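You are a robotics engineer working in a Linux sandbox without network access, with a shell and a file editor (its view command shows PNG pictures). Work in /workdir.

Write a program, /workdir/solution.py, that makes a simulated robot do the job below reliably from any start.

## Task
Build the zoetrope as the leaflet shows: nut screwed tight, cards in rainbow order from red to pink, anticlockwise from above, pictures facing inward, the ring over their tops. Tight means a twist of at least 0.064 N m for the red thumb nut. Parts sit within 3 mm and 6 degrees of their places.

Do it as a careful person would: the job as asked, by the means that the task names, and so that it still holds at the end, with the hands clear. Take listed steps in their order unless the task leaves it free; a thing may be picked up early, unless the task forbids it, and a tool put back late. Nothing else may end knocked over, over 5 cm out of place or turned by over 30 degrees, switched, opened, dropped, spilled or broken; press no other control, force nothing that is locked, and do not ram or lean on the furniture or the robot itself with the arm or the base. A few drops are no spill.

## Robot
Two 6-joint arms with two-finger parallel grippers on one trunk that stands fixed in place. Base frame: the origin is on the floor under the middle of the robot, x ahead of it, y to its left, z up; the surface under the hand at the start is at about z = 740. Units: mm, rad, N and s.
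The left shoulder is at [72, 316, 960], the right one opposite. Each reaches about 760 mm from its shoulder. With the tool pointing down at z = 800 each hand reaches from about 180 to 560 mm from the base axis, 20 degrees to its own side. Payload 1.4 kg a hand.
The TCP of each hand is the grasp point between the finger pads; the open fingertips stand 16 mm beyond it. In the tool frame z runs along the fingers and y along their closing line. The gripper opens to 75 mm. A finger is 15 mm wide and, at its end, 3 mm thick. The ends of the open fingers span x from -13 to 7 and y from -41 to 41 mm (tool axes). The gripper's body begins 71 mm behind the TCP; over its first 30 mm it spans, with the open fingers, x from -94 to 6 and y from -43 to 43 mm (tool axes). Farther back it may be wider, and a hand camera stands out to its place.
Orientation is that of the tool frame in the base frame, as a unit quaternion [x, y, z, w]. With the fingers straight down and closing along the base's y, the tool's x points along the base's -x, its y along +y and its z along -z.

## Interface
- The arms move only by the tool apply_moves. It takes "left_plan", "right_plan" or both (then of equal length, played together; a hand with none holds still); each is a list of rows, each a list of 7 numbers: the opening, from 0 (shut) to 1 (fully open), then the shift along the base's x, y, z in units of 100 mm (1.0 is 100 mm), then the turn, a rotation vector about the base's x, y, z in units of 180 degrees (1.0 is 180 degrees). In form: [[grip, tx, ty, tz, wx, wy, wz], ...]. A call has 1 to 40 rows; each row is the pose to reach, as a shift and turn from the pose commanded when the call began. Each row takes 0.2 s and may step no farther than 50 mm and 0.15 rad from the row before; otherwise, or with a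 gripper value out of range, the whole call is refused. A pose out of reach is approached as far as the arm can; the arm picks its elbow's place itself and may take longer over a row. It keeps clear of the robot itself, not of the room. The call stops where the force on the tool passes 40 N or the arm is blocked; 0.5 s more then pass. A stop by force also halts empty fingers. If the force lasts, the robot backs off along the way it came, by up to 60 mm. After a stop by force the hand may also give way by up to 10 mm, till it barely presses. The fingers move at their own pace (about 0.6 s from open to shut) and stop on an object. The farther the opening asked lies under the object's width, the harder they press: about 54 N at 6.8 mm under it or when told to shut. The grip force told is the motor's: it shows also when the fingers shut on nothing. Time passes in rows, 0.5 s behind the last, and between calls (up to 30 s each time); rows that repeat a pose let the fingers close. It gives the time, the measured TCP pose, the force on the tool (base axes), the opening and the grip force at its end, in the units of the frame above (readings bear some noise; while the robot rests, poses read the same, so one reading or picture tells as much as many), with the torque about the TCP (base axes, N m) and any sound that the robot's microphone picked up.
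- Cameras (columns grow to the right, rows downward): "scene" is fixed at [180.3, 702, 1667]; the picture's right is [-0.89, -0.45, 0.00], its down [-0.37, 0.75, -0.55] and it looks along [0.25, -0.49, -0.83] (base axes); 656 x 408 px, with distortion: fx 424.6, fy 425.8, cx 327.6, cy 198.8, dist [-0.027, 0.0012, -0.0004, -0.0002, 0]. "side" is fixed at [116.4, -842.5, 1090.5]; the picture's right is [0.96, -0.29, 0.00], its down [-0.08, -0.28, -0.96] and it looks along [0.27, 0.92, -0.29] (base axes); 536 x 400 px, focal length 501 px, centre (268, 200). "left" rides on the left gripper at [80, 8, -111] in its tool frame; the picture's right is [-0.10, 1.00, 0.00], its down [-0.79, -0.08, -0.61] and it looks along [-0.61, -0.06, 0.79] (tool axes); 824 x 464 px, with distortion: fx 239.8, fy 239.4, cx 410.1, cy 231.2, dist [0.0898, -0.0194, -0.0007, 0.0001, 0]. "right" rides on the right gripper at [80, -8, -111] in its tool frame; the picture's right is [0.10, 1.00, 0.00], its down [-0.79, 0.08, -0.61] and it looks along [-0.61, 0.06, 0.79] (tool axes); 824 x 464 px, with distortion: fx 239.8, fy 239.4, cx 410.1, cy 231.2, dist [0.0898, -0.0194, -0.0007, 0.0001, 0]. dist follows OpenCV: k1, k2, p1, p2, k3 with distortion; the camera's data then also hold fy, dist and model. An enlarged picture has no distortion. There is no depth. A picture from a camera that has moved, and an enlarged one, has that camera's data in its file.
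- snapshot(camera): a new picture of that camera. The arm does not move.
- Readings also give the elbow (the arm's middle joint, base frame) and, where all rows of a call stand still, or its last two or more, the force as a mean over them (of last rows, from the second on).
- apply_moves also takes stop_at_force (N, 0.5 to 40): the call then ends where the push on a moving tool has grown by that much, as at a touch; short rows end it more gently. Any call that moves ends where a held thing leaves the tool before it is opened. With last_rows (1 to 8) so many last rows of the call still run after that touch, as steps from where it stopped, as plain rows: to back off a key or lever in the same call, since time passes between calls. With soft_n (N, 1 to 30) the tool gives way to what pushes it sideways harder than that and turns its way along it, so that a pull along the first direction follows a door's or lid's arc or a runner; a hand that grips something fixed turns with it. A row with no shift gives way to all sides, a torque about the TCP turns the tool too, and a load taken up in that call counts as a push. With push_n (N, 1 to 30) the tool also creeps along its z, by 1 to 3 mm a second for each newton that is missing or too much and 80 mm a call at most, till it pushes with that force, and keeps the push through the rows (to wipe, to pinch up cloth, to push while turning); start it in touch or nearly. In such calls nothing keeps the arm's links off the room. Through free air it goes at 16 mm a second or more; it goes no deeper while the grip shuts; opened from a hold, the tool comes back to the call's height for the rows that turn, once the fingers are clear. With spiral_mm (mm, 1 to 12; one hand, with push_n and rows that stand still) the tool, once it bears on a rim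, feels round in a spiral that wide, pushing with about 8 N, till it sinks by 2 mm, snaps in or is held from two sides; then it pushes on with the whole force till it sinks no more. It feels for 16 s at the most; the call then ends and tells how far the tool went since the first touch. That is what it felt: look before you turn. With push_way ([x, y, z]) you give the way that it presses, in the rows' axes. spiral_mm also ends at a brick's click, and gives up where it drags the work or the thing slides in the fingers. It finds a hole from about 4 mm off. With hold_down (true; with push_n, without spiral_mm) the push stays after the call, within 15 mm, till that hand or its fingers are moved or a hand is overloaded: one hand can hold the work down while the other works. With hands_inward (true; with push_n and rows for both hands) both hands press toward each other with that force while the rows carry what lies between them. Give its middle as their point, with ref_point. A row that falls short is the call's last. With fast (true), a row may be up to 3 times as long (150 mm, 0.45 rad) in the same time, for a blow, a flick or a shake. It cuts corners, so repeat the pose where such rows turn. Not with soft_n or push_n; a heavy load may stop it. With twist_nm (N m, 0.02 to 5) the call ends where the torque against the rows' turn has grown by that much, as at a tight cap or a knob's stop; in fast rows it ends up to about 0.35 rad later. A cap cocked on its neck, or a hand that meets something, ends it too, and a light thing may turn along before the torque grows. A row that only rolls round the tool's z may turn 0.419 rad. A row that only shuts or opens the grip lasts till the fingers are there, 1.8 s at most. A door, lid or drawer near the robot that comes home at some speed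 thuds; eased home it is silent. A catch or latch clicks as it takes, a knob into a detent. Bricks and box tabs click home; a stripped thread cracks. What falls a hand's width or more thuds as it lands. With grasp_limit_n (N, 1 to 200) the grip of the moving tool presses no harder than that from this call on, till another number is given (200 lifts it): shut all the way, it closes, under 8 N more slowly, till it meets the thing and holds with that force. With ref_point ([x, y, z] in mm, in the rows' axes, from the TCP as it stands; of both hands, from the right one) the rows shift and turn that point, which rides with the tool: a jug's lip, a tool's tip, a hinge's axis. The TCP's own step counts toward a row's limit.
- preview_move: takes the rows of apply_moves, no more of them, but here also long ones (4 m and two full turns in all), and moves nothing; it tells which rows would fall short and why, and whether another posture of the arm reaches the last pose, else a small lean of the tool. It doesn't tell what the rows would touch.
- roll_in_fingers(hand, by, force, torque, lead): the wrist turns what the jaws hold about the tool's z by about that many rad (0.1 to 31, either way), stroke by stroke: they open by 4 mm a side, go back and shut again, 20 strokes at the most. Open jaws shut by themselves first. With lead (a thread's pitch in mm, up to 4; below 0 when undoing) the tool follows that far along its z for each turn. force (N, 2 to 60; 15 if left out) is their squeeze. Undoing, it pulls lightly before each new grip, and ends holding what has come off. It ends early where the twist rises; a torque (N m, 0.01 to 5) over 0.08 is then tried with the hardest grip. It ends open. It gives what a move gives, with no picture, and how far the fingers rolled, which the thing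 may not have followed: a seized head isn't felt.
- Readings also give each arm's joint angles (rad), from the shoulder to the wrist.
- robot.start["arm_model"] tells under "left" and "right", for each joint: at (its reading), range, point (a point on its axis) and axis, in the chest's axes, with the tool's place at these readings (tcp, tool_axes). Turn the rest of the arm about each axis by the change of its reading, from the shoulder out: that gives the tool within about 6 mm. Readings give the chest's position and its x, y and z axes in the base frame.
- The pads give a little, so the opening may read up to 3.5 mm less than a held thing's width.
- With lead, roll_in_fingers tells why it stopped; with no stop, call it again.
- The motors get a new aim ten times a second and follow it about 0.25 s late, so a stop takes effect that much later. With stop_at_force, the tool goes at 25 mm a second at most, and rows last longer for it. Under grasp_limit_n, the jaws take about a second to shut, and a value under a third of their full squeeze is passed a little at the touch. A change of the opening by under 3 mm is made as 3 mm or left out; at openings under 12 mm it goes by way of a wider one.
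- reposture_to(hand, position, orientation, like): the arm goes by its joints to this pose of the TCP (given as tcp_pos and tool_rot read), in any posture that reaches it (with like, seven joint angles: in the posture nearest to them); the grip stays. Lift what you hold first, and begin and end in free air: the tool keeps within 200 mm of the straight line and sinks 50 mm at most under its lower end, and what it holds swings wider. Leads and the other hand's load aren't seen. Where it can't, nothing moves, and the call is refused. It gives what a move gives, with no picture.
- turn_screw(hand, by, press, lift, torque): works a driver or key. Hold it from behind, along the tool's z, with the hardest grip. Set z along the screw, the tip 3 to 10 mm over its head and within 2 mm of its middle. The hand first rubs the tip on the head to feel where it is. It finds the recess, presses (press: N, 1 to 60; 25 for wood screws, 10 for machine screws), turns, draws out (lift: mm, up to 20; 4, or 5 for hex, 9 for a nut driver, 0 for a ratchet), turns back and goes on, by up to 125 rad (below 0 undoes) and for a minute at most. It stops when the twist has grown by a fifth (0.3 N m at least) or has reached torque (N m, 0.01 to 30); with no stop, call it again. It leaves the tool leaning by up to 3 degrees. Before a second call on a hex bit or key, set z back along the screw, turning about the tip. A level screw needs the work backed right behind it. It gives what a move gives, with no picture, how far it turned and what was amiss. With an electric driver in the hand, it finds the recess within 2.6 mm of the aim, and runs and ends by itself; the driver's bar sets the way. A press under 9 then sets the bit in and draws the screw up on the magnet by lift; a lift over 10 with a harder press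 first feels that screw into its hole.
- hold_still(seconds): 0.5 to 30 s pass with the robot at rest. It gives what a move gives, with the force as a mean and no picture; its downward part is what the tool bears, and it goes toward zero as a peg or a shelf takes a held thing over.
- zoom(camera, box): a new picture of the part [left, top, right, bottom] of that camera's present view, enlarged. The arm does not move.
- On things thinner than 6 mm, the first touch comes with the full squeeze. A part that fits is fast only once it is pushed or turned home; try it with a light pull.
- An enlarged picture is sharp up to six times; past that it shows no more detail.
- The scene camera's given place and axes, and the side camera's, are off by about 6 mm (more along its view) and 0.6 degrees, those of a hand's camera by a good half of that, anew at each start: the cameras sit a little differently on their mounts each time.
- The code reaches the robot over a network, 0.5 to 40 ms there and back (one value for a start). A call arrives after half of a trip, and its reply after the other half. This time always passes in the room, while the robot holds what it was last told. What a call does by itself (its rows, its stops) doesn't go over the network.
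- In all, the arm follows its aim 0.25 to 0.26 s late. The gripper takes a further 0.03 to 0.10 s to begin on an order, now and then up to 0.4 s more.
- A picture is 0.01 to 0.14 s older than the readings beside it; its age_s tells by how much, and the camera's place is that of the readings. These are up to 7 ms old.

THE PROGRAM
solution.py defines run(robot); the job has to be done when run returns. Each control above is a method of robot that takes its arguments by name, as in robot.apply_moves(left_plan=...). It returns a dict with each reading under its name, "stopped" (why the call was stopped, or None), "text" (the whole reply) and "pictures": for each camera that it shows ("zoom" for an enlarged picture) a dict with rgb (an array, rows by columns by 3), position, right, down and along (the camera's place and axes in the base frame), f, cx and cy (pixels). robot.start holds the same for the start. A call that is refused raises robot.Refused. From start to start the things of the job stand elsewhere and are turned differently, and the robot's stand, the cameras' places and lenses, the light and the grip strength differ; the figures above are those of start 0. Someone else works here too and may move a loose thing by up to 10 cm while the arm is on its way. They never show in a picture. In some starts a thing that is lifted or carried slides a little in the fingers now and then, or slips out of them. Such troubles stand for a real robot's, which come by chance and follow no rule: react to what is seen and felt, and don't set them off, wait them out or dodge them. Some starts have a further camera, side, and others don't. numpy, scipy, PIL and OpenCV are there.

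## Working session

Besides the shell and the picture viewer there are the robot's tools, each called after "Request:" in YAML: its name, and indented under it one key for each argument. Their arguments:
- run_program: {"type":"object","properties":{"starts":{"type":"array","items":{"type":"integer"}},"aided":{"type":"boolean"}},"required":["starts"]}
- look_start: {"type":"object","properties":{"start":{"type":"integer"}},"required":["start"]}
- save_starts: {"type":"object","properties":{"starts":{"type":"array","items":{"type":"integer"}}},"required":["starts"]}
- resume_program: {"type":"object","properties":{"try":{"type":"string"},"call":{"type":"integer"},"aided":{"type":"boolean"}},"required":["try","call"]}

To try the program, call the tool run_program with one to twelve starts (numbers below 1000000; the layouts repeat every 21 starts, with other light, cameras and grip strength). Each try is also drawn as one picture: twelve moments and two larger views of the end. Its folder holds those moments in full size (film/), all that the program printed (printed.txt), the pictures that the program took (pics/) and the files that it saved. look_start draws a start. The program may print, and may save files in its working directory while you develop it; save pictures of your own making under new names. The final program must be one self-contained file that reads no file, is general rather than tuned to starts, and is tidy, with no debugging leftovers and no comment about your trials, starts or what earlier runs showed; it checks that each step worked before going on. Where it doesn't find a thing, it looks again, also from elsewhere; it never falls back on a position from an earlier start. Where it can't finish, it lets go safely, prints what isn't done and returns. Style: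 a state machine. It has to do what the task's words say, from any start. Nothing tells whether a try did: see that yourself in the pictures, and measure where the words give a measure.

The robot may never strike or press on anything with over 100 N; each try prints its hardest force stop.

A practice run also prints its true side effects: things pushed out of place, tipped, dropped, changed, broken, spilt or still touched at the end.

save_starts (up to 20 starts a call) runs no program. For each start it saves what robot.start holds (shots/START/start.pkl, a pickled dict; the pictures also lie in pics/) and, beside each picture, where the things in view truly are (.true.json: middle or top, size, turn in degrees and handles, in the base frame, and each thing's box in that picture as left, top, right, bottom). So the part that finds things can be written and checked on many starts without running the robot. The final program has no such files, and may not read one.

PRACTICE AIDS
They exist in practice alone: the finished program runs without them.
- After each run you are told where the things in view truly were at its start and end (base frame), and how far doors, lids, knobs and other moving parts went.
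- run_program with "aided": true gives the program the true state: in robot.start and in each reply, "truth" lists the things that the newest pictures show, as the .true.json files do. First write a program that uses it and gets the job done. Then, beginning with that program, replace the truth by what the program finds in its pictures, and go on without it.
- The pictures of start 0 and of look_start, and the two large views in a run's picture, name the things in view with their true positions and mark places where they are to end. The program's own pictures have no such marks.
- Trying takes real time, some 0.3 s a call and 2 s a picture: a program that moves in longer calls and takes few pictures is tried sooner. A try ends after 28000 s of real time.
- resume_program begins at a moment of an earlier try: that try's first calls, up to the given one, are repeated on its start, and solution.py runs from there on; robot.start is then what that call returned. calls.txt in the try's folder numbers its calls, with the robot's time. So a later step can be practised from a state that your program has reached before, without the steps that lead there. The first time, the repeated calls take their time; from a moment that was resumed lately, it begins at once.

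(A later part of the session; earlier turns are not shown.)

```bash
cd /workdir; cat src/30_chart.py src/40_calibration.py
```

```text
# ---------------------------------------------------------------- finding things by colour

CELL = 3.0
GRID = np.stack(np.broadcast_arrays(np.arange(240, 830, CELL)[:, None], np.arange(-560, 800, CELL), TABLE + 8), -1)
# From logarithms of red, green and blue to a tone: red over green, green over blue, brightness.
TO_TONE = np.array([[1, -1, 0], [0, 1, -1], [1 / 3, 1 / 3, 1 / 3]]).T
# Tones of the materials against the table's: lower and upper bounds.
MATERIALS = {
    "table": ((-0.05, -0.09, -0.8), (0.06, 0.09, 0.5)),
    "wood": ((0.14, 0.10, -0.8), (0.42, 0.48, 0.6)),
    "brass": ((0.04, 0.42, -1.6), (0.42, 2.5, 0.6)),
    "red": ((0.55, -0.6, -1.6), (2.5, 0.2, 0.5)),
    "white": ((-0.2, -0.36, -0.6), (-0.05, -0.13, 0.9)),
    "black": ((-0.25, -0.55, -3.0), (0.02, -0.12, -0.65)),
}


def table_tone(tones, start):
    """The commonest tone near a first guess."""
    centre = np.array(start[:2])
    for width in (0.15, 0.1, 0.06, 0.04, 0.03):
        weights = np.exp(-0.5 * ((tones[:, :2] - centre) ** 2).sum(1) / width ** 2) + 1e-12
        centre = weights @ tones[:, :2] / weights.sum()
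    return np.r_[centre, np.percentile(tones[weights >= 0.5 * weights.max(), 2], 60)]


def is_made_of(material, tones):
    low, high = MATERIALS[material]
    return ((tones > low) & (tones < high)).all(-1)


def annulus(inner, outer):
    span = np.arange(-math.ceil(outer / CELL), math.ceil(outer / CELL) + 1) * CELL
    radii = np.hypot(span[:, None], span)
    return ((radii >= inner) & (radii <= outer)).astype(np.float32)


def peaks(score, least, spacing):
    """Places and heights of the highest separate peaks."""
    score, found = score.copy(), []
    while score.max() > least and len(found) < 6:
        place = GRID[np.unravel_index(score.argmax(), score.shape)]
        distances = np.linalg.norm(GRID - place, axis=-1)
        top = (distances < spacing / 2) & (score > 0.92 * score.max())
        found.append((GRID[top].mean(0), float(score.max())))
        score[distances < spacing] = 0
    return found


class Chart:
    """A picture laid flat on the table, sorted by material."""

    def __init__(self, picture, height=0.0):
        colours, self.shown = picture.colours(GRID + height * UP)
        self.tones = colours @ TO_TONE
        middle = self.shown & (GRID[..., 0] > 320) & (GRID[..., 0] < 640)
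        rays = picture.pose[:3, 3] - GRID
        self.steepness = (rays[..., 2] / np.linalg.norm(rays, axis=-1)) ** 4
        if middle.sum() > 300:
            picture.arm.table_tone = table_tone(self.tones[middle][::3], picture.arm.table_tone)
        self.tones -= picture.arm.table_tone

    def share(self, material, kernel):
        """The material's share under a kernel, and how much of the kernel is in view."""
        kernel = kernel / kernel.sum()
        matter = (is_made_of(material, self.tones) & self.shown).astype(np.float32)
        total, seen = (cv2.filter2D(m, -1, kernel, borderType=cv2.BORDER_CONSTANT)
                       for m in (matter, self.shown.astype(np.float32)))
        return total / np.maximum(seen, 0.05), seen

    def find(self, kind, least, bare=True):
        """Where a round thing lies, on the bare table or among others."""
        material, inner, outer = kind.material, kind.inner, kind.outer
        inside, seen = self.share(material, annulus(inner, outer))
        around, around_seen = self.share("table", annulus(outer + 12, outer + 24))
        beyond = self.share(material, annulus(outer + 2, outer + 14))[0]
        score = (inside - beyond) * (np.clip(around / 0.6, 0, 1) ** 2 if bare else 1)
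        score *= np.clip(seen / 0.7, 0, 1) * np.clip(around_seen / 0.5, 0, 1)
        return peaks(score, least, max(24.0, 1.5 * outer))


def table_room(pictures, things):
    """For each cell, how far it is from the table's edge and from whatever else is on it but the things."""
    charts = [Chart(picture, -8.0) for picture in pictures]
    weights = [chart.shown * chart.steepness for chart in charts]
    bare = sum(w * is_made_of("table", chart.tones) for w, chart in zip(weights, charts)) > 0.4 * sum(weights) + 1e-3
    bare = cv2.morphologyEx(bare.astype(np.uint8), cv2.MORPH_OPEN, np.ones((5, 5), np.uint8))
    _, labels, sizes, _ = cv2.connectedComponentsWithStats(bare)
    main = np.argwhere((sizes[:, cv2.CC_STAT_AREA] > 1500)[labels] & (bare > 0))
    top = cv2.fillConvexPoly(np.zeros_like(bare), cv2.convexHull(main[:, ::-1].astype(np.int32)), 1)
    for thing in things:
        local = np.abs(carry(inverse(thing.pose), GRID)[..., :2])
        if thing.name == "rack":
            bare |= (local < np.array(RACK_SIZE[:2]) / 2 + 45).all(-1)
        else:
            bare |= np.linalg.norm(local, axis=-1) < thing.kind.outer + 25
    usable = cv2.morphologyEx(bare, cv2.MORPH_CLOSE, np.ones((9, 9), np.uint8)) & top
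    return cv2.distanceTransform(np.pad(usable, 1), cv2.DIST_L2, 5)[1:-1, 1:-1] * CELL


# ---------------------------------------------------------------- telling the cards apart

# The cards in rainbow order, with their tones against white.
RAINBOW = {"red": (1.1, 0.13), "orange": (0.64, 1.07), "yellow": (0.21, 1.3), "green": (-0.59, 0.68),
           "teal": (-0.87, 0.0), "blue": (-0.3, -0.55), "purple": (0.5, -0.75), "pink": (0.5, -0.2)}
WHITE = np.array([-0.1, -0.22])
FACE = box_corners(np.arange(-15, 16, 3), (0,), np.arange(21, 80, 2))


def read_face(card, pictures, things):
    """A card's tone, and a number that is above zero if its picture faces its y."""
    readings, weights = [np.zeros(3)], [1e-9]
    for picture in pictures:
        colours, shown = picture.screened_by(things, card).colours(carry(card.pose, FACE))
        if shown.mean() > 0.9:
            eye = carry(inverse(card.pose), picture.pose[:3, 3]) - FACE.mean(0)
            tones = (colours[shown] @ TO_TONE - picture.arm.table_tone)[:, :2] - WHITE
            strength = np.linalg.norm(tones, axis=1)
            pictured = np.median(strength) < 0.55 * np.percentile(strength, 96)
            side = np.sign(eye[1]) * (1 if pictured else -1)
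            readings.append(np.r_[tones[strength >= np.percentile(strength, 93)].mean(0), side])
            weights.append((1e5 * abs(eye[1]) / np.linalg.norm(eye) ** 3) ** 3)
    reading = np.average(readings, 0, weights)
    return reading[:2], reading[2]


def name_cards(cards, pictures, things):
    """Gives each card its colour and turns its frame to its picture."""
    tones, sides = zip(*(read_face(card, pictures, things) for card in cards))
    misses = np.linalg.norm(np.array(tones)[:, None] - np.array(list(RAINBOW.values())), axis=-1)
    for index, choice in zip(*linear_sum_assignment(misses ** 2)):
        card, colour = cards[index], list(RAINBOW)[choice]
        if misses[index, choice] > 0.6 * np.linalg.norm(RAINBOW[colour]) or abs(sides[index]) < 0.3:
            raise Trouble(f"the {colour} card is not clearly seen")
        card.colour, card.label = colour, colour + " card"
        card.pose = card.pose @ upright(0, 0, 0, 0 if sides[index] > 0 else math.pi)


def card_change(colour):
    """How the colour changes from a card to the pale things behind it."""
    change = np.linalg.solve(TO_TONE.T, np.r_[np.array([0.1, 0.15]) - RAINBOW[colour], 0])
    return 1.2 * change / np.linalg.norm(change)


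# ---------------------------------------------------------------- a card seen edge on

def first_step(picture, pixels, change, least):
    """The first sharp change of colour along a line of pixels half a pixel apart, or None."""
    across = (pixels[-1] - pixels[0])[::-1] * (1, -1) / math.dist(pixels[-1], pixels[0])
    profile = np.log(picture.sample(pixels[:, None] + np.outer((-2, 0, 2), across)).mean(1) + 25)
    sharp = (profile[10:-6] - profile[6:-10]) / 2 - (profile[16:] - profile[:-16]) / 8
    strength = np.linalg.norm(sharp, axis=1) if change is None else sharp @ change
    strong = np.flatnonzero(strength > max(least, (0.99 if change is LIGHTER else 0.5) * strength.max()))
    if not len(strong):
        return None
    peak = strong[0] + np.argmax(strength[strong[0]:strong[0] + 12])
    weights = np.clip(strength - 0.6 * strength[peak], 0, None) * (np.abs(np.arange(len(strength)) - peak) < 4)
    return weights @ pixels[8:-8] / weights.sum()


def card_corners(picture, pose, change):
    """Where the narrow side of a card begins, where it bends into the top, and where the top ends."""
    in_camera = inverse(picture.pose) @ pose
    side, half, top = math.copysign(1, inverse(in_camera)[0, 3]), CARD_SIZE[0] / 2, CARD_SIZE[2]
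    runs = [([(half, 28), (half, 0), (half, -34)], change, 0.015),
            ([(half, top - 22), (half, top), (half - 14, top)], LIGHTER, 0.005),
            ([(16 - half, top), (-half, top), (-18 - half, top)], None, 0.04)]
    found = [(np.zeros((0, 3)), np.zeros((0, 2)), np.zeros((0, 2)))]
    for run, sign, least in runs:
        points = np.array([(side * x, 0, z) for x, z in run])
        start, corner, end = picture.pixels(carry(in_camera, points))
        pixels = np.vstack([np.linspace(a, b, max(12, int(2 * math.dist(a, b))), endpoint=False)
                            for a, b in ((start, corner), (corner, end))])
        target = first_step(picture, pixels, sign, least)
        if target is not None and picture.shows(carry(in_camera, points[1:2]), None)[0]:
            found.append((points[1:2], target[None], (end - start)[None] / math.dist(start, end)))
    return Sighting(picture, *(np.vstack(part) for part in zip(*found)))


def fit_card(picture, card, guess, across, within, pivot):
    """Pose of a card by its long edges and its corners, and the share of the edges that was met.

    `across` is the spread of its shift across its plane and of its lean and turn, `within`
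    that of its shift along its width and height and of its turn in its plane.
    """
    change, spread = card_change(card.colour), (1e-3, across[0], 1e-3, across[1], 1e-5, across[2])
    pose = Fit(picture, guess, card_outlines(change), spread, 5, 0.005, pivot=pivot).pose
    prior = firmness((within[0], 1e-3, within[1], 1e-5, within[2], 1e-5), pivot)
    step = card_corners(picture, pose, change).pulled(inverse(picture.pose) @ pose, np.zeros(6), prior, (60, 30, 12, 5, 2, 1))
    fit = Fit(picture, pose @ nudge(step), card_outlines(change), spread, 2, 0.005, pivot=pivot)
    return fit.pose, fit.share
# ---------------------------------------------------------------- calibration

# How far a single view may stray from the calibrated arm.
VIEW_SPREAD = np.r_[[0.7] * 3, [0.15 * DEG] * 3]
ROUND_PARTS = {"stand": 1, "turntable": 1, "ring": 1, "nut": 1, "collar": 2}


class Adjustment:
    """Fits both arms' faults and the things' places on the table to many pictures at once."""

    def __init__(self, arms, pictures):
        self.arms, self.pictures = arms, pictures
        self.strays = np.zeros((len(pictures), 6))
        self.slopes = [self.fault_slopes(picture) for picture in pictures]

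    @staticmethod
    def camera(picture, faults=None):
        return picture.arm.tool(picture.joints, faults) @ picture.arm.camera_in_tool(faults)

    def fault_slopes(self, picture):
        back, size = inverse(self.camera(picture)), FAULT_SPREAD * 0.01
        moved = [back @ self.camera(picture, picture.arm.faults + change) for change in np.diag(size)]
        return np.array([difference(np.eye(4), pose) for pose in moved]).T / size

    def relocate(self):
        for picture, stray in zip(self.pictures, self.strays):
            picture.locate()
            picture.pose = picture.pose @ nudge(stray)

    def improve(self, things, sightings, tolerance):
        """One step of robust least squares on sightings given as (picture, thing, sighting)."""
        count = len(FAULT_SPREAD)
        spread = np.r_[np.tile(FAULT_SPREAD, 2), np.tile(VIEW_SPREAD, len(self.pictures)),
                       np.ravel([(100, 100, 0.1 if thing.name == "rack" else 1e-4) for thing in things])]
        state = np.r_[self.arms[0].faults, self.arms[1].faults, self.strays.ravel(), np.zeros(3 * len(things))]
        matrix, vector = np.diag(1 / spread ** 2), state / spread ** 2
        first_thing = 2 * count + self.strays.size
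        for view, index, sighting in sightings:
            picture = self.pictures[view]
            in_camera = inverse(picture.pose) @ things[index].pose
            a, b = sighting.normal_equations(in_camera, tolerance)
            by_camera = -into_frame(in_camera)
            slopes = np.c_[by_camera @ self.slopes[view], by_camera, np.eye(6)[:, [0, 1, 5]]]
            terms = np.r_[self.arms.index(picture.arm) * count + np.arange(count),
                          2 * count + 6 * view + np.arange(6), first_thing + 3 * index + np.arange(3)]
            matrix[np.ix_(terms, terms)] += slopes.T @ a @ slopes
            vector[terms] += slopes.T @ b
        state = state - np.linalg.solve(matrix, vector)
        self.arms[0].faults, self.arms[1].faults = state[:count], state[count:2 * count]
        self.strays = state[2 * count:first_thing].reshape(-1, 6)
        for thing, (x, y, yaw) in zip(things, state[first_thing:].reshape(-1, 3)):
            thing.pose = thing.pose @ upright(x, y, 0, yaw)
        self.relocate()

    def fit_edges(self, things, reaches):
        """Tells, for each thing, how many of its edge points were met."""
        for reach in reaches:
            sightings = []
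            for (view, picture), (index, thing) in itertools.product(enumerate(self.pictures), enumerate(things)):
                sighting = Sighting.of_edges(picture, inverse(picture.pose) @ thing.pose, thing.kind.outlines, reach)
                if len(sighting.points) >= max(6, 0.4 * sighting.expected):
                    sightings.append((view, index, sighting))
            for tolerance in (reach / 1.5, reach / 3):
                self.improve(things, sightings, tolerance)
        hits = np.zeros(len(things))
        for view, index, sighting in sightings:
            hits[index] += sighting.hits(inverse(self.pictures[view].pose) @ things[index].pose, 1.0)
        return hits


def clusters(spots, radius):
    """Middles and weights of the groups among (place, score) pairs, the best first."""
    spots, groups = list(spots), []
    while spots:
        places, weights = np.array([p for p, _ in spots]), np.array([s for _, s in spots]) ** 3
        near = np.linalg.norm(places[:, None] - places, axis=-1) < radius
        members = near[np.argmax(near @ weights)]
        groups.append((np.average(places[members], 0, weights[members]), weights[members].sum()))
        spots = [spot for spot, taken in zip(spots, members) if not taken]
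    return groups


def find_racks(charts, stand):
    """The long wooden bars."""
    weights = [chart.shown * chart.steepness for chart in charts]
    votes = [is_made_of("wood", chart.tones) * 1.0 - is_made_of("table", chart.tones) for chart in charts]
    evidence = (sum(w * v for w, v in zip(weights, votes)) / (sum(weights) + 0.05)).astype(np.float32)
    evidence[np.linalg.norm(GRID - stand.place, axis=-1) < 75] = -1
    span = np.arange(-54, 55) * CELL
    angles, scores = np.arange(0, 180, 3) * DEG, []
    for angle in angles:
        along = np.abs(span[:, None] * math.cos(angle) + span * math.sin(angle))
        across = np.abs(span * math.cos(angle) - span[:, None] * math.sin(angle))
        inside, rim = (along < 135) & (across < 25), (along < 155) & (across < 40)
        kernel = (inside * 2.0 - rim) / inside.sum()
        scores.append(cv2.filter2D(evidence, -1, kernel.astype(np.float32), borderType=cv2.BORDER_CONSTANT))
    best, turned = np.max(scores, 0), np.argmax(scores, 0)
    racks = []
    while len(racks) < 2 and best.max() > 0.5:
        index = np.unravel_index(best.argmax(), best.shape)
        racks.append(Thing("rack", upright(*GRID[index][:2], TABLE, angles[turned[index]])))
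        local = np.abs(carry(inverse(racks[-1].pose), GRID))
        best[(local[..., 0] < 220) & (local[..., 1] < 50)] = 0
    return racks


def calibrate(arms, pictures):
    """Calibrates both arms on the things that the pictures show, and returns those things."""
    adjustment = Adjustment(arms, pictures)
    charts = [Chart(picture) for picture in pictures]
    things, sightings = [], []
    for name in ("stand", "turntable", "ring", "nut"):
        spots = [(view, *spot) for view, chart in enumerate(charts) for spot in chart.find(KINDS[name], 0.4)[:1]]
        for middle, _ in clusters([spot[1:] for spot in spots], 90)[:1]:
            sightings += [(view, len(things), Sighting.of_middle(pictures[view], pictures[view].pixel_of(place)))
                          for view, place, _ in spots if apart(place, middle) < 130]
            things.append(Thing(name, upright(*middle[:2])))
    for tolerance in (40, 25, 15, 10, 7, 5, 4):
        adjustment.improve(things, sightings, tolerance)
    adjustment.fit_edges(things, (14, 9, 6))
    charts, things = [Chart(picture) for picture in pictures], []
    for name, count in ROUND_PARTS.items():
        spots = [spot for chart in charts for spot in chart.find(KINDS[name], 0.55)]
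        things += [Thing(name, upright(*middle[:2])) for middle, _ in clusters(spots, 20)[:count]]
    if things and things[0].name == "stand":
        things += find_racks(charts, things[0])
    hits = adjustment.fit_edges(things, (8, 5, 3, 2))
    return [thing for thing, count in zip(things, hits) if count >= 12]


def calibrate_fingers(arm, picture):
    """Finds where the camera sits against the fingers."""
    fit = Fit(picture, np.eye(4), finger_outlines(picture.opening), [3.0] * 3 + [1e-4] * 3, 6, None,
              arm.camera_in_tool())
    if fit.share > 0.4:
        arm.camera_shift = arm.camera_shift - fit.pose[:3, 3]
    return fit.share > 0.4
```

```bash
cd /workdir; cat src/50_bench.py
```

```text
# ---------------------------------------------------------------- moving and looking among the things

# Views of the survey: bearing from the arm's base toward its own side, radius, height, tilt, roll.
SURVEY = {
    "left": [(28, 360, 1000, 5, 0), (12, 450, 930, 0, -90), (0, 450, 950, 10, 0), (0, 330, 1000, 0, 0),
             (-30, 400, 925, 0, 85), (-28, 450, 950, 10, 20), (-38, 330, 990, 0, 0), (-48, 430, 930, 0, -40),
             (-22, 440, 925, 0, -80)],
    "right": [(5, 330, 1000, 0, 0), (-5, 440, 925, 0, 85), (-12, 450, 950, 10, 0), (-32, 330, 990, 0, 0),
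              (-42, 470, 950, 15, -10), (-48, 430, 930, 0, -40), (-22, 440, 925, 0, -80)],
}
WELL_SEEN = 0.5
# How loosely a card stands across its plane and within it (see fit_card).
IN_RACK, IN_SLOT = ((4, 0.04, 0.025), (4, 2.5, 0.008)), ((0.5, 0.03, 0.01), (0.5, 4, 0.005))
# At this height over the table, a hand or its load clears whatever may have been put in its way.
CRUISING_HEIGHT = SPINDLE_TIP + 10


class Bench:
    """The things on the table, ways for the hands among them, and looks at them."""

    def __init__(self, arms):
        self.arms, self.things, self.unseen, self.room = arms, [], [], None

    def named(self, name):
        return [thing for thing in self.things if thing.name == name]

    def nearest_arms(self, point):
        return sorted(self.arms, key=lambda arm: arm.distance(point))

    def holder(self, thing):
        return next((arm for arm in self.arms if arm.load in thing.group), None)

    def obstacles(self, skip=()):
        return np.vstack([np.zeros((1, 3))] + [thing.surface for thing in self.things
                                               if thing not in skip and not self.holder(thing)])

    def places(self, room, every=5):
        """Places on the table, every so many cells, that have this much of it all round them."""
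        return GRID[::every, ::every][self.room[::every, ::every] > room] - 8 * UP

    # -- ways

    @staticmethod
    def gap(solids, pose, obstacles):
        """Least distance of solids that ride on a pose from the obstacles."""
        near = carry(inverse(pose), obstacles[np.linalg.norm(obstacles - pose[:3, 3], axis=1) < 280])
        return min(solid.distance(near).min(initial=100.0) for solid in solids)

    @staticmethod
    def headroom(solids, pose):
        return min(carry(pose, solid.corners)[:, 2].min() for solid in solids) - TABLE

    def travel(self, arm, goal, grip=None):
        """Takes the hand and its load to a pose by the lowest way that is clear."""
        end = arm.solve(goal)
        if end is None:
            raise Trouble(f"the {arm.name} arm cannot reach its next pose")
        self.park(self.arms[1 - self.arms.index(arm)])
        solids, obstacles = list(hand_solids(round(max(arm.opening, grip or 0)))), self.obstacles()
        if arm.load:
            solids += [Hull(carry(arm.hold, solid.corners)) for solid in arm.load.kind.solids]

        def room(pose):
            return min(self.gap(solids, pose, obstacles), self.headroom(solids, pose) - 12)

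        def slack(stations):
            poses = [arm.tool(joints) for joints in arm.through(stations, 14)]
            return min((room(pose) - min(18, *(gap + 0.15 * apart(pose[:3, 3], at) for at, gap in ends))
                        for pose in poses), default=0)

        ends, ways = [(pose[:3, 3], room(pose) - 2) for pose in (arm.aimed, goal)], []
        far = apart(arm.aimed[:3, 3], goal[:3, 3]) > 60
        heights = [pose[2, 3] + far * max(0, CRUISING_HEIGHT - self.headroom(solids, pose)) for pose in (arm.aimed, goal)]
        for lift in (0, 25, 50, 80, 110, 140, 180, 220):
            stations = [arm.above(joints, max(height, min(heights) + lift))
                        for joints, height in zip((arm.aim, end), heights)] + [end]
            ways.append((slack(stations), stations))
            if ways[-1][0] >= 0:
                break
        least, stations = max(ways, key=lambda way: way[0])
        if least < -8:
            raise Trouble(f"the {arm.name} hand has no clear way")
        arm.parked, arm.way_out = False, None
        if far and self.headroom(solids, goal) < 60:
            arm.go_through(stations[:2], grip)
            self.glance(arm, goal[:3, 3])
            stations = stations[2:]
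        arm.go_through(stations, grip)

    def park(self, arm):
        if not arm.parked:
            arm.go_through([arm.above(arm.aim, 990), arm.within_reach(arm.polar(arm.side * 45 * DEG, 300, 990))])
            arm.parked, arm.way_out = True, None

    def view(self, arm, bearing, radius, z, tilt=0.0, roll=0.0):
        """A picture from high up, with the arm well short of its full stretch."""
        pose = arm.polar(bearing, np.clip(radius, 230, 470), z, tilt, roll)
        self.travel(arm, arm.tool(arm.within_reach(pose)), FULL_OPENING)
        return arm.snapshot()

    # -- the survey

    def survey(self, aside):
        """Calibrates the arms and finds the table and all things on it, with the views turned by an angle."""
        pictures = []
        for arm in self.arms:
            for bearing, radius, z, tilt, roll in SURVEY[arm.name]:
                pictures.append(self.view(arm, arm.side * bearing * DEG + aside, radius, z, tilt * DEG,
                                          arm.side * roll * DEG))
                if len(pictures) % 3 == 1 and not arm.camera_shift.any():
                    calibrate_fingers(arm, arm.close_up(carry(arm.pose, box_corners((-20, 8), (-62, 62), (-45, 28)))))
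        for picture in pictures:
            picture.locate()
        self.things = calibrate(self.arms, pictures)
        missing = [name for name, count in {**ROUND_PARTS, "rack": 2}.items() if len(self.named(name)) < count]
        if missing:
            raise Trouble("not found: " + ", ".join(missing))
        room = table_room(pictures, self.things)
        for rack in self.named("rack"):
            arm = self.nearest_arms(rack.place)[0]
            pictures.append(self.view(arm, arm.bearing(rack.place) + aside, arm.distance(rack.place) - 70, 930, 12 * DEG))
            for along in RACK_SLOTS:
                self.things.append(Thing("card", np.eye(4)))
                self.things[-1].join(rack, frame((along, 0, RACK_FLOOR)))
        name_cards(self.named("card"), pictures, self.things)
        self.room = room

    # -- looks

    def close_up(self, arm, thing, border=14.0):
        """An enlarged picture of a thing, without what the others hide."""
        if arm.load:
            arm.load.move_to(arm.pose @ arm.hold)
        middle = thing.surface.mean(0)
        spokes = thing.surface - middle
        spokes *= 1 + border / np.linalg.norm(spokes, axis=1, keepdims=True)
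        return arm.close_up(middle + spokes).screened_by(self.things, thing)

    def look(self, arm, thing, reach=8.0):
        """Corrects the pose of a thing, and of all that it stands with. Tells whether it was there."""
        picture = self.close_up(arm, thing, reach + 6)
        spread = (reach, reach, 2.0, 0.005, 0.005, 0.03 if thing.name == "rack" else 1e-4)
        fit = Fit(picture, thing.resting, thing.kind.outlines, spread, reach)
        if thing.name == "turntable" and len(thing.group) > 1 and fit.share > 0.3:
            fit = self.fit_slots(picture, thing, fit)
        if fit.share > WELL_SEEN:
            thing.move_to(fit.pose)
        return fit.share > WELL_SEEN

    @staticmethod
    def fit_slots(picture, turntable, rim):
        """Refines the fit of the mounted turntable on its empty slots."""
        cards = [thing for thing in turntable.group if thing.colour]
        empty = [index for index in range(8)
                 if all(apart(carry(turntable.pose @ slot_pose(index), UP), card.place) > 20 for card in cards)]
        if not empty:
            return rim
        middles = np.vstack([carry(slot_pose(index), np.outer(np.linspace(-22, 22, 12), (1, 0, 0))) for index in empty])

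        def brightness(yaw):
            colours, shown = picture.colours(carry(rim.pose @ upright(0, 0, 0, yaw), middles))
            return colours[shown].mean() if shown.sum() > 2 else np.inf

        for widest in (5, 22) if cards else (22,):
            guess = rim.pose @ upright(0, 0, 0, min(np.linspace(-widest, widest, 45) * DEG, key=brightness))
            slots = Fit(picture, guess, slot_outlines(empty), (1.5, 1.5, 1.5, 0.008, 0.008, 0.03), 2)
            if slots.share > WELL_SEEN:
                return slots
        return rim

    def standing_card(self, arm, card, across, within):
        """The pose in which a card is seen to stand, leaning either way in its slot, or None."""
        picture = self.close_up(arm, card)
        for tip in (0, RACK_PLAY, -RACK_PLAY):
            pose, share = fit_card(picture, card, level(card.pose) @ tipped(7 * UP, tip), across, within, 7 * UP)
            if share > WELL_SEEN:
                return pose
        return None

    def look_at_load(self, arm):
        """Measures how the load sits in the fingers."""
        thing, picture = arm.load, self.close_up(arm, arm.load, 10.0)
        guess, pivot = picture.tool @ arm.hold, (thing.kind.floor + 6) * UP
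        if thing.colour:
            pose, share = fit_card(picture, thing, guess, (0.4, 0.01, 0.003), (3, 3, 0.05), pivot)
        else:
            fit = Fit(picture, guess, thing.kind.outlines, (3, 3, 3, 0.02, 0.05, 1e-4), 5, 0.005, pivot=pivot)
            pose, share = fit.pose, fit.share
        if share < WELL_SEEN:
            raise Trouble(f"the {thing.label} does not sit well in the fingers")
        arm.hold = inverse(picture.tool) @ pose

    # -- things that are not where they were

    def glance(self, arm, place):
        """Makes sure that no part has come to lie near a place unseen."""
        chart = Chart(arm.snapshot())
        for name in ROUND_PARTS:
            loose = [thing for thing in self.named(name) if thing is thing.group[0] and not self.holder(thing)]
            for spot, _ in chart.find(KINDS[name], 0.55) if loose else ():
                if apart(spot, place) < 220 and all(apart(spot, thing.place) > 18 + thing.kind.outer / 5
                                                    for thing in self.named(name)):
                    thing = min(loose, key=lambda thing: apart(thing.place, spot))
                    before = thing.place
                    if self.found_at(arm, thing, upright(*spot[:2])) and apart(before, thing.place) > 10:
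                        raise Trouble(f"the {thing.label} has been moved")

    def found_at(self, arm, thing, pose):
        before = thing.pose
        thing.move_to(pose)
        if self.look(arm, thing, 12.0):
            return True
        thing.move_to(before)
        return False

    def find_in(self, picture, thing):
        """Seeks a thing in a wide picture. Tells whether it was found."""
        height, yaw = thing.resting[2, 3], heading(thing.pose[:3, 0])
        chart = Chart(picture, height - TABLE)
        if thing.name == "rack":
            guesses = [upright(*rack.place, yaw + wrap(heading(rack.pose[:3, 0]) - yaw, math.pi))
                       for rack in find_racks([chart], self.named("stand")[0])]
        else:
            guesses = [upright(*place[:2], height, yaw)
                       for place, _ in chart.find(thing.kind, 0.2) + chart.find(thing.kind, 0.3, False)]
        twins = [other for other in self.named(thing.name) if other is not thing]
        return any(self.found_at(picture.arm, thing, guess)
                   for guess in [thing.resting] + sorted(guesses, key=lambda pose: apart(pose[:3, 3], thing.place))
                   if all(apart(guess[:3, 3], twin.place) > 20 or twin in thing.group for twin in twins))

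    def free_arm(self, point):
        return next(arm for arm in self.nearest_arms(point) if not arm.load)

    def find_again(self, thing):
        """Looks for a thing from ever other places."""
        arm = self.free_arm(thing.place)
        for bearing, short, z in ((0, 90, 960), (14, 140, 980), (-14, 140, 980), (0, 0, 960), (35, 90, 980),
                                  (-35, 90, 980)):
            radius = arm.distance(thing.place) - short
            if self.find_in(self.view(arm, arm.bearing(thing.place) + bearing * DEG, radius, z, 12 * DEG), thing):
                return
        raise Trouble(f"the {thing.label} is not to be seen")

    def confirm(self, arm, thing):
        """Looks at a thing. If it is not there, it is noted as unseen and the step is given up."""
        if not self.look(arm, thing):
            self.unseen.append(thing)
            raise Trouble(f"the {thing.label} is not where it was")

    def sight(self, arm, thing):
        """Confirms a thing, or a card and what it stands in. Returns the pose in which it is seen."""
        self.confirm(arm, next(base for base in thing.group if base.name in ("rack", "turntable")) if thing.colour else thing)
        pose = self.standing_card(arm, thing, *IN_RACK) if thing.colour else thing.pose
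        if pose is None:
            raise Trouble(f"the {thing.label} is not in its slot")
        return pose
```

```bash
cd /workdir; cat src/55_hands.py
```

```text
# ---------------------------------------------------------------- taking, setting down and dragging

ALL_TILTS = (0, 10, 20, 30, 38, 44, 52, 60)
SWIVELS = (0, 20, -20, 40, -40, 60, -60, 80, -80, 100, -100)
# Radius and height of the far edge by which a part is dragged, the part's weight, and the table's friction.
DRAG_EDGES = {"collar": (10.4, 11.7, 0.4), "nut": (13.0, 13.5, 0.2), "turntable": (15.6, 39.6, 3.5)}
FRICTION = 0.35
# For pushing a rack: the opening, and how far the TCP is from the rack's middle line and over the table.
PUSH_SPAN, PUSH_BEHIND, PUSH_HEIGHT = 66, RACK_SIZE[1] / 2 + 15.5, 22.0


def pinch(point, facing, tilt):
    """The tool pose whose pads close on an upright line, with the fingertips down at a point of it."""
    rotation = tool_axes(facing, tilt)
    middle = rotation @ (PAD_X, 0, TIP - 6)
    lowest = (box_corners((-7.1, 5.5), (0,), (TIP,)) @ rotation.T)[:, 2].min()
    return frame(point - np.array([middle[0], middle[1], lowest]), rotation)


def pinches(arm, thing, pose, tilts):
    """Tool poses that take a thing standing at a pose, the plainest first."""
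    point, bearing = carry(pose, thing.kind.floor * UP), arm.bearing(pose[:3, 3])
    if thing.colour:
        return [pinch(point, heading(pose[:3, 0]) + back, tilt * DEG) for tilt in tilts for back in (0, math.pi)]
    options = [(bearing + swivel * DEG, tilt * DEG) for tilt, swivel in
               sorted(itertools.product(tilts, SWIVELS), key=lambda option: option[0] + abs(option[1]) / 5)]
    if thing.name == "ring":
        return [pinch(carry(upright(*point, facing), (-5.5, side * 69, 0)), facing, tilt)
                for facing, tilt in options for side in (-1, 1)]
    return [pinch(point, facing, tilt) for facing, tilt in options]


def backed(tool, thing):
    """A tool pose round a thing, drawn back along the fingers until they are well over it."""
    return tool @ frame(-max(28.0, thing.kind.height - thing.kind.floor + 16) / -tool[2, 2] * UP)


def span(thing):
    """The opening with which the fingers go round a thing."""
    return thing.kind.width + 18


def grips(arm, thing):
    return max(1.2, thing.kind.width - 5) < arm.opening < thing.kind.width + 3


class Grasp:
    """A way for an arm to take a thing. `hold` is the thing's pose in the tool.

    A card that is too far for an upright hand is tipped toward the arm by `lean`. Beyond
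    the play in its slot the rack rocks with it, and the card then sticks in the slot.
    """

    def __init__(self, arm, thing, hold, lean=0.0):
        self.arm, self.thing, self.hold, self.lean = arm, thing, hold, lean
        self.opening = span(thing) + 24 * math.tan(lean)

    def stations(self, pose):
        """The tool's poses over a thing that stands at a pose, round it, shut on it, and lifted with it."""
        toward, play = np.sign(carry(inverse(pose), self.arm.base)[1]), min(self.lean, RACK_PLAY)
        held = (level(pose) @ tipped((0, toward * RACK_SIZE[1] / 2, -RACK_FLOOR), toward * (play - self.lean))
                @ tipped(7 * UP, -toward * play))
        shut, middle = held @ inverse(self.hold), (self.thing.kind.floor + 10) * UP
        round_it = shifted(shut, carry(pose, middle) - carry(held, middle))
        return backed(round_it, self.thing), round_it, shut, shifted(shut, 25 * held[:3, 2])

    def hauling(self, goal):
        """The tool's poses as it draws a card's rack to a pose and stands the card upright on the way."""
        card, rack = self.thing, self.thing.group[0]
        shares = np.linspace(0, 1, 10 + int(apart(rack.place, goal[:3, 3]) / 4))
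        return [raised(Grasp(self.arm, card, self.hold, (1 - share) * self.lean).stations(
            blend(rack.pose, goal, share) @ inverse(rack.pose) @ card.pose)[2], 2) for share in shares]


class Hands(Bench):
    """What the hands do with the things."""

    # -- choosing

    def workable(self, arm, poses, opening, obstacles):
        """Whether the hand reaches these poses and is clear of everything. An empty hand plans with more to spare."""
        reach, roll, headroom, gap = (2, 1 * DEG, -3, 1) if arm.load else (9, 6 * DEG, 2, 5)
        solids, joints = hand_solids(round(opening)), None
        if any(self.headroom(solids, pose) < headroom for pose in poses):
            return False
        for pose in poses:
            outward = (pose[:3, 3] - arm.base) * (1, 1, 0) / arm.distance(pose[:3, 3])
            joints = arm.solve(shifted(pose, reach * outward), joints)
            if joints is None or abs(joints[5]) > arm.limits[5, 1] - roll:
                return False
        return all(self.gap(solids, pose, obstacles) > gap for pose in poses)

    def grasps(self, arm, thing, pose, tilts, obstacles, leans=(0,)):
        """The workable ways to take a thing that stands at a pose, each with the least lean that it needs."""
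        if arm.distance(pose[:3, 3]) < 740 + thing.kind.inner:
            for tool in pinches(arm, thing, pose, tilts):
                for lean in leans:
                    grasp = Grasp(arm, thing, inverse(tool) @ pose, lean * DEG)
                    if self.workable(arm, grasp.stations(pose), grasp.opening, obstacles):
                        yield grasp
                        break

    def setting(self, arm, thing, hold, place, lift, obstacles):
        """A pose at a place in which the arm can set a thing down from a height, or None."""
        facing = heading(-inverse(hold)[:3, 0])
        for swivel in SWIVELS:
            pose = upright(*place, arm.bearing(place) + swivel * DEG - facing)
            tool = pose @ inverse(hold)
            if self.workable(arm, (raised(tool, lift), tool), span(thing), obstacles):
                return pose
        return None

    def distinct_grasps(self, arms, thing, pose, tilts, obstacles):
        """Of the grasps that hold a round thing alike, the plainest."""
        for arm in arms:
            known = []
            for grasp in self.grasps(arm, thing, pose, tilts, obstacles):
                key = np.r_[grasp.hold[:3, 2], grasp.hold[1, 3] / 100]
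                if all(np.linalg.norm(key - other) > 0.05 for other in known):
                    known.append(key)
                    yield grasp

    def reaching(self, grasps, place, lift, obstacles):
        """The first of the grasps with which the thing can be set down at a place, or None."""
        return next((grasp for grasp in grasps
                     if self.setting(grasp.arm, grasp.thing, grasp.hold, place, lift, obstacles) is not None), None)

    @staticmethod
    def elbow_room(thing, place, obstacles):
        """How far a round thing at a place is from the obstacles."""
        return np.linalg.norm(obstacles[:, :2] - place[:2], axis=1).min() - thing.kind.outer

    # -- taking and setting down

    def close_on(self, grasp, squeeze=200):
        """Goes to a thing, looks until it is right over it and shuts the fingers on it. Returns the pose that would lift it."""
        arm, thing = grasp.arm, grasp.thing
        self.travel(arm, grasp.stations(thing.pose)[0], grasp.opening + 8)
        for _ in range(3):
            arm.way_out, round_it, shut, lifted = grasp.stations(self.sight(arm, thing))
            miss = apart(arm.pose[:3, 3], arm.way_out[:3, 3])
            arm.grip = grasp.opening + 8 * (miss > 5)
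            arm.steer(arm.way_out)
            if miss < 5:
                break
        arm.steer(round_it)
        if arm.held_up > 6:
            raise Trouble(f"the fingers came down on something at the {thing.label}")
        arm.settle(round_it)
        if math.dist(round_it[:3, 3], shut[:3, 3]) > 1:
            arm.steer(shut, 4.0)
            arm.set_grip(0, grasp_limit_n=15)
        arm.set_grip(0, grasp_limit_n=squeeze)
        self.check_width(arm, thing)
        return lifted

    @staticmethod
    def check_width(arm, thing):
        if not grips(arm, thing):
            raise Trouble(f"the {thing.label} is not between the fingers")

    def pick(self, grasp):
        arm, thing = grasp.arm, grasp.thing
        arm.way_out = self.close_on(grasp)
        thing.leave()
        arm.load, arm.hold = thing, grasp.hold
        if not thing.colour:
            arm.hold = inverse(arm.pose) @ upright(*thing.place, heading(-arm.pose[:3, 0]))
            arm.hold[1, 3] = grasp.hold[1, 3]
        arm.steer(arm.way_out, 4.0)
        self.check_width(arm, thing)
        self.look_at_load(arm)

    @staticmethod
    def release(arm):
        """Opens the fingers and draws them back."""
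        thing, arm.load = arm.load, None
        thing.move_to(level(arm.pose @ arm.hold))
        arm.way_out = backed(arm.pose, thing)
        arm.set_grip(span(thing) - 4)
        arm.back_out()

    def put(self, arm, place):
        """Sets the load down on the table."""
        thing = arm.load
        pose = self.setting(arm, thing, arm.hold, place, 20, self.obstacles())
        if pose is None:
            raise Trouble(f"the {thing.label} cannot be set down")
        self.travel(arm, raised(pose, 20) @ inverse(arm.hold))
        with contextlib.suppress(Trouble):
            self.look_at_load(arm)
        arm.way_out = arm.aimed
        arm.steer(raised(pose, -2) @ inverse(arm.hold), 5.0)
        self.release(arm)
        thing.move_to(thing.resting)
        if not thing.colour:
            self.confirm(arm, thing)

    # -- dragging

    def hook(self, arm, thing, shift, obstacles):
        """The tool's pose, from the thing's place, for dragging it with a finger's back on its far edge, or None."""
        radius, height, _ = DRAG_EDGES[thing.name]
        edge = thing.resting[:3, 3] - radius * shift / np.linalg.norm(shift) + height * UP
        shares = np.linspace(0, 1, 2 + int(np.linalg.norm(shift) / 15))
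        if all(self.elbow_room(thing, thing.place + share * shift, obstacles) > 6 for share in shares[1:]):
            for tilt, roll in itertools.product((50, 55, 60), (90, -90)):
                rotation = tool_axes(heading(-shift), tilt * DEG, roll * DEG)
                tool = frame(edge - rotation @ (-3.5, -4.4 * np.sign(rotation[2, 1]), TIP - 9), rotation)
                poses = [shifted(tool, share * shift) for share in shares]
                if self.workable(arm, poses + [raised(poses[0], 22), raised(poses[-1], 22)], 4, obstacles):
                    return shifted(tool, -thing.resting[:3, 3])
        return None

    def drag(self, arm, thing, hook, shift):
        """Draws a thing over the table toward the arm."""
        self.travel(arm, raised(shifted(hook, thing.place), 22), 0)
        self.confirm(arm, thing)
        tool, arm.way_out = shifted(hook, thing.place), arm.aimed
        arm.steer(raised(tool, 3))
        arm.settle(raised(tool, 1.5))
        path = arm.following(shifted(tool, share * shift) for share in np.linspace(0, 1, 2 + int(np.linalg.norm(shift) / 4)))
        weight, ramp = DRAG_EDGES[thing.name][2], np.linspace(0.25, 1, 4)
        press = 1.5 + 0.6 * weight
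        force = FRICTION * (weight + press) * shift / np.linalg.norm(shift) - press * UP
        arm.way_out = raised(shifted(tool, shift), 22)
        arm.play([arm.pressing(path[0], share * force) for share in ramp] + [arm.pressing(j, force) for j in path]
                 + [arm.pressing(path[-1], share * force) for share in ramp[::-1]] + path[-1:])
        arm.back_out()
        thing.move_to(shifted(thing.pose, shift))
        if not self.look(arm, thing, 12.0):
            self.find_again(thing)

    # -- moving a rack

    def haul(self, grasp, goal):
        """Slides a rack to a pose by one of its cards."""
        arm, card = grasp.arm, grasp.thing
        self.close_on(grasp)
        path = arm.following(grasp.hauling(goal))
        try:
            arm.play(path + path[-1:])
        finally:
            card.move_to(level(arm.pose @ grasp.hold, card.place[2]))
            arm.way_out = backed(arm.pose, card)
        arm.set_grip(span(card))
        arm.back_out()
        self.confirm(arm, card.group[0])

    @staticmethod
    def push_poses(pose, home, tilt):
        """The tool's poses as its open fingertips come down behind a rack, push it toward a place and leave it."""
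        along, across, _ = carry(inverse(pose), home)
        way, shift = np.sign(across), np.array([np.clip(along, -abs(across) / 5, abs(across) / 5), across, 0])
        touch, back = np.array([0, -way * PUSH_BEHIND, PUSH_HEIGHT]), np.array([0, -way * 8, 0])
        places = [touch + back + 30 * UP, touch + back, touch + shift, touch + shift + back + 30 * UP]
        return [pose @ frame(place, tool_axes(way * math.pi / 2, tilt)) for place in places]

    def push_tilt(self, arm, pose, home, obstacles):
        """The tilt with which the hand can push a rack from a pose toward a place, or None."""
        for tilt in np.array([20, 30, 37, 10]) * DEG:
            poses = self.push_poses(pose, home, tilt)
            if self.workable(arm, poses + [blend(*poses[1:3], 0.5)], PUSH_SPAN, obstacles):
                return tilt
        return None

    def push(self, arm, rack, home, tilt):
        self.travel(arm, self.push_poses(rack.pose, home, tilt)[0], PUSH_SPAN)
        self.confirm(arm, rack)
        arm.way_out, start, end, clear = self.push_poses(rack.pose, home, tilt)
        arm.steer(arm.way_out)
        arm.steer(start)
        if arm.held_up > 6:
            raise Trouble("the fingers came down on something at the rack")
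        arm.move(end, 5.0)
        rack.move_to(shifted(rack.pose, (end - start)[:3, 3] + (clear - end)[:3, 3] * (1, 1, 0)))
        arm.way_out = clear
        arm.back_out()
        self.confirm(arm, rack)
```

```bash
cd /workdir; cat src/58_workshop.py
```

```text
# ---------------------------------------------------------------- the stack, and bringing parts to it

# Heights over the table at which the parts come to rest on the spindle, in the order of their mounting.
SPINDLE_SEATS = (40.0, 52.0, 92.0, 104.5)
TURNTABLE_SEAT, UPPER_COLLAR_SEAT, NUT_SEAT = SPINDLE_SEATS[1:]
CARD_TOP = TURNTABLE_SEAT + DISC_TOP - SLOT_DEPTH + CARD_SIZE[2]
RING_SEAT = 128.7
MOUNTING_TILTS = {"collar": (0, 10, 20, 30), "turntable": (20, 30), "nut": (0,), "ring": (0, 10, 20, 30)}
CARD_TILTS, PULLING_LEANS, HAULING_LEANS = (0, 12, 24), (0, 3), range(0, 40, 4)
DRUM = lathe((72, 70), (72, CARD_TOP))
# How far from its place a rack may be left.
RACK_LEEWAY = 36
CARD_ORDER = ("blue", "teal", "green", "yellow", "purple", "pink", "red", "orange")
CARD_DIP = 8 * DEG
# How far from its base an arm can turn the nut, and draw a card at best.
NUT_REACH, CARD_REACH = 445, 585


def card_tool(mouth, hold, along, across, height, dip):
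    """The tool pose that has a card's corner on the camera's side at a place in a slot, and lowest by `dip`."""
    corner = math.copysign(CARD_SIZE[0] / 2, hold[0, 0])
    place = (corner - math.copysign(1, corner) * along, across, height)
    return mouth @ frame(place, turn((0, math.copysign(dip, corner), 0))) @ frame((-corner, 0, 0)) @ inverse(hold)


class Workshop(Hands):
    """Knows what has been built, and gets each further part into a hand that can mount it."""

    site, first_slot = None, 0

    def part(self, name):
        return self.named(name)[0]

    @property
    def stack(self):
        return self.part("stand").group if self.room is not None else []

    @property
    def anchor(self):
        """The part of the stack that is best seen."""
        if not self.waiting_cards():
            return self.part("nut")
        return self.part("turntable" if self.part("turntable") in self.stack else "stand")

    def axis(self, height):
        """The point of the spindle at a height over the table."""
        return carry(self.part("stand").pose, height * UP)

    def loose(self, *names):
        """The parts of these kinds that are still to be mounted: one in hand first, then the nearest."""
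        return sorted((thing for thing in self.things if thing.name in names and thing not in self.stack),
                      key=lambda thing: (not self.holder(thing), apart(thing.place, self.axis(0))))

    def waiting_cards(self):
        return sorted(self.loose("card"), key=lambda card: CARD_ORDER.index(card.colour))

    def look_at_stack(self, arm):
        self.confirm(arm, self.anchor)

    # -- the round parts

    def choose_site(self):
        """A place for the stand that both arms reach and that few things are near."""
        left, right = self.arms
        racks = np.vstack([rack.surface + (left.base - rack.place) * max(0, 1 - reach / left.distance(rack.place))
                           for rack in self.named("rack") for reach in (510, 999)])
        parts = self.loose(*MOUNTING_TILTS)

        def cost(place):
            room = np.linalg.norm(racks[:, :2] - place[:2], axis=1).min()
            gaps = [apart(place, thing.place) - thing.kind.outer for thing in parts]
            return (3 * max(0, left.distance(place) - 420) + 50 * max(0, left.distance(place) - NUT_REACH + 10)
                    + 2 * max(0, right.distance(place) - 500) + 10 * max(0, 105 - room) + max(0, 150 - room)
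                    + sum(60 * (gap < 80) + 25 * (gap < 120) for gap in gaps) + 0.2 * left.distance(place))

        self.site = min((place for place in self.places(70, 2) if 370 < place[0] < 530 and -40 < place[1] < 220), key=cost)

    def outlook(self, thing):
        """Obstacles round a part at the time when it is mounted, those apart from the stack, and the stack's place."""
        stand, beside = self.part("stand"), self.obstacles([thing, *self.stack])
        middle = self.site if self.off_site() else stand.place
        shapes = [stand.kind.surface]
        if thing.name != "turntable" and not (len(self.stack) == 1 and thing is self.loose("collar")[0]):
            shapes.append(KINDS["turntable"].surface + TURNTABLE_SEAT * UP)
        if thing.name == "ring":
            shapes.append(DRUM)
        return np.vstack([beside, np.vstack(shapes) + middle]), beside, middle

    def off_site(self):
        """Whether the stand is away from its site and can still be carried there."""
        return len(self.stack) <= 2 and (self.site is None or apart(self.part("stand").place, self.site) > 12)

    def mounting(self, thing, pose):
        """A grasp that mounts a part which lies at a pose, or None."""
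        around, beside, middle = self.outlook(thing)
        if self.elbow_room(thing, pose[:3, 3], around) < 10:
            return None
        seat, lift = (RING_SEAT, 29) if thing.name == "ring" else (UPPER_COLLAR_SEAT, 36)
        arms = [arm for arm in self.nearest_arms(pose[:3, 3]) if thing.name != "nut" or arm.distance(middle) < NUT_REACH]
        grasps = self.distinct_grasps(arms, thing, pose, MOUNTING_TILTS[thing.name], around)
        return self.reaching(grasps, middle + seat * UP, lift, beside)

    def prepare(self, thing):
        """Brings a part to where it can be taken for mounting, and returns the grasp for that."""
        for _ in range(5):
            grasp = self.mounting(thing, thing.resting)
            if grasp:
                return grasp
            self.bring(thing)
        raise Trouble(f"the {thing.label} cannot be made ready")

    def fetch(self, thing):
        """Gets a part into a hand for mounting, and returns that arm."""
        self.set_aside(thing)
        if not self.holder(thing):
            self.pick(self.prepare(thing))
        return self.holder(thing)

    def takings(self, thing, pose):
        """All ways to take a part that lies at a pose."""
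        return self.distinct_grasps(self.nearest_arms(pose[:3, 3]), thing, pose, ALL_TILTS, self.obstacles(thing.group))

    def free_places(self, thing, obstacles):
        """Places where a part can lie, the nearest first."""
        return sorted((place for place in self.places(max(thing.kind.outer + 5, 35))
                       if self.elbow_room(thing, place, obstacles) > 25), key=lambda place: apart(place, thing.place))

    def bring(self, thing):
        """Carries a part to a place from which it can be mounted, else nearer to one."""
        grasps, around = list(self.takings(thing, thing.resting)), self.obstacles([thing])
        if not grasps:
            return self.draw_near(thing)
        places = [place for place in self.free_places(thing, np.vstack([around, self.outlook(thing)[0]]))
                  if apart(place, thing.place) > 15]

        def suits(place):
            outward = (place - self.nearest_arms(place)[0].base) * (0.03, 0.03, 0)
            return self.mounting(thing, frame(place + outward)) and self.mounting(thing, frame(place))

        def remoteness(place):
            return max(arm.distance(place) for arm in self.arms)

        halfway = sorted((place for place in places if remoteness(place) < remoteness(thing.place) - 30), key=remoteness)
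        for place in itertools.chain(filter(suits, places), halfway):
            grasp = self.reaching(grasps, place, 20, around)
            if grasp:
                self.pick(grasp)
                return self.put(grasp.arm, place)
        raise Trouble(f"there is no better place for the {thing.label}")

    def draw_near(self, thing):
        """Drags a part by the shortest way to where a hand can take it."""
        arm, around = self.nearest_arms(thing.place)[0], self.obstacles([thing])
        for length, aside in itertools.product(range(30, 150, 15) if thing.name in DRAG_EDGES else (), (0, 20, -20, 40, -40)):
            shift = turn((0, 0, arm.bearing(thing.place) + aside * DEG)) @ (-length, 0, 0)
            hook = self.hook(arm, thing, shift, around)
            if hook is not None and any(self.takings(thing, shifted(thing.resting, 0.7 * shift))):
                return self.drag(arm, thing, hook, shift)
        raise Trouble(f"the {thing.label} is out of reach")

    def set_aside(self, keep=None):
        """Sets down whatever a hand holds but `keep`, at the nearest free place."""
        for arm in self.arms:
            if arm.load and arm.load is not keep:
                around = self.obstacles()
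                place = next((place for place in self.free_places(arm.load, around)
                              if self.setting(arm, arm.load, arm.hold, place, 20, around) is not None), None)
                if place is None:
                    raise Trouble(f"there is no room to set the {arm.load.label} down")
                self.put(arm, place)

    # -- the cards

    def slot_of(self, card):
        """The mouth of the slot that a card belongs in, in the turntable's frame."""
        return slot_pose(self.first_slot + list(RAINBOW).index(card.colour))

    def mouth(self, card, spin=0.0):
        """The same in the room, with the turntable turned on by an angle."""
        return self.part("turntable").pose @ upright(0, 0, 0, spin) @ self.slot_of(card)

    def card_grasps(self, card):
        """The ways to draw a card out of its slot, the upright ones first."""
        return sorted(self.grasps(self.nearest_arms(card.place)[0], card, level(card.pose), CARD_TILTS,
                                  self.obstacles([card]), (0,) if card in self.stack else PULLING_LEANS),
                      key=lambda grasp: grasp.lean)

    def serving(self, grasps, spin=0.0):
        """The first of the grasps that brings its card into its slot, or None."""
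        beside = self.obstacles(self.stack)
        for grasp in grasps:
            mouth = self.mouth(grasp.thing, spin)
            poses = [card_tool(mouth, grasp.hold, 2.5, across, 16, CARD_DIP) for across in (-25, 0)]
            home = card_tool(mouth, grasp.hold, 0, 0, -SLOT_DEPTH, 0)
            if self.workable(grasp.arm, poses + [home, home @ frame(-20 * UP)], 14, beside):
                return grasp
        return None

    def served_in_a_row(self, choices, spin):
        """How many of the next cards, each with its choice of grasps, go in with the turntable turned by an angle."""
        return len(list(itertools.takewhile(lambda grasps: self.serving(grasps, spin), choices)))

    # -- racks that are too far

    def rack_goals(self, arm, rack, home):
        """Poses in which a rack's cards can be drawn and from which it can be pushed home, the nearest first."""
        cards = [card for card in self.waiting_cards() if card in rack.group]
        now, later = self.obstacles(rack.group), np.vstack([self.obstacles([rack] + self.named("card")), DRUM + self.axis(0)])
        toward = np.sign(carry(inverse(home), arm.base)[1])
        outward = (rack.place - arm.base) * (8, 8, 0) / arm.distance(rack.place)
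        options = itertools.product(range(-48, 49, 12), range(-24, 200, 8), (0, 8, -8, 16, -16))
        for along, across, yaw in sorted(options, key=lambda o: math.hypot(1.3 * o[0], o[1]) + abs(o[2])):
            goal = home @ upright(0, 0, 0, yaw * DEG) @ frame((along, toward * across, 0))
            poses = [shifted(goal, outward) @ inverse(rack.pose) @ card.pose for card in cards]
            if (abs(along) < 25 + across / 5 and all(arm.distance(pose[:3, 3]) < CARD_REACH for pose in poses)
                    and all(self.gap(rack.kind.solids, blend(rack.pose, goal, share), now) > 8
                            for share in np.linspace(1, 0.2, 5))
                    and all(any(self.grasps(arm, card, pose, CARD_TILTS, now if card is cards[0] else later,
                                            PULLING_LEANS[-1:])) for card, pose in zip(cards, poses))
                    and (math.hypot(along, across) < RACK_LEEWAY - 3
                         or self.push_tilt(arm, goal, home[:3, 3], later) is not None)):
                yield goal

    def draw_rack(self, rack, home):
        """Hauls a rack by the card that has to lean least, to where all its cards can be drawn."""
        arm, around = self.nearest_arms(rack.place)[0], self.obstacles(rack.group)
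        handles = sorted((grasp for card in rack.group[1:]
                          for grasp in self.grasps(arm, card, card.pose, CARD_TILTS, around, HAULING_LEANS)),
                         key=lambda grasp: grasp.lean + apart(grasp.thing.place, rack.place) / 1000)
        for goal in self.rack_goals(arm, rack, home) if handles else ():
            for grasp in handles:
                poses = grasp.hauling(goal)
                if self.workable(arm, poses[::-4] + [backed(poses[-1], grasp.thing)], span(grasp.thing), around):
                    return self.haul(grasp, goal)
        raise Trouble("a rack cannot be brought within reach")
```

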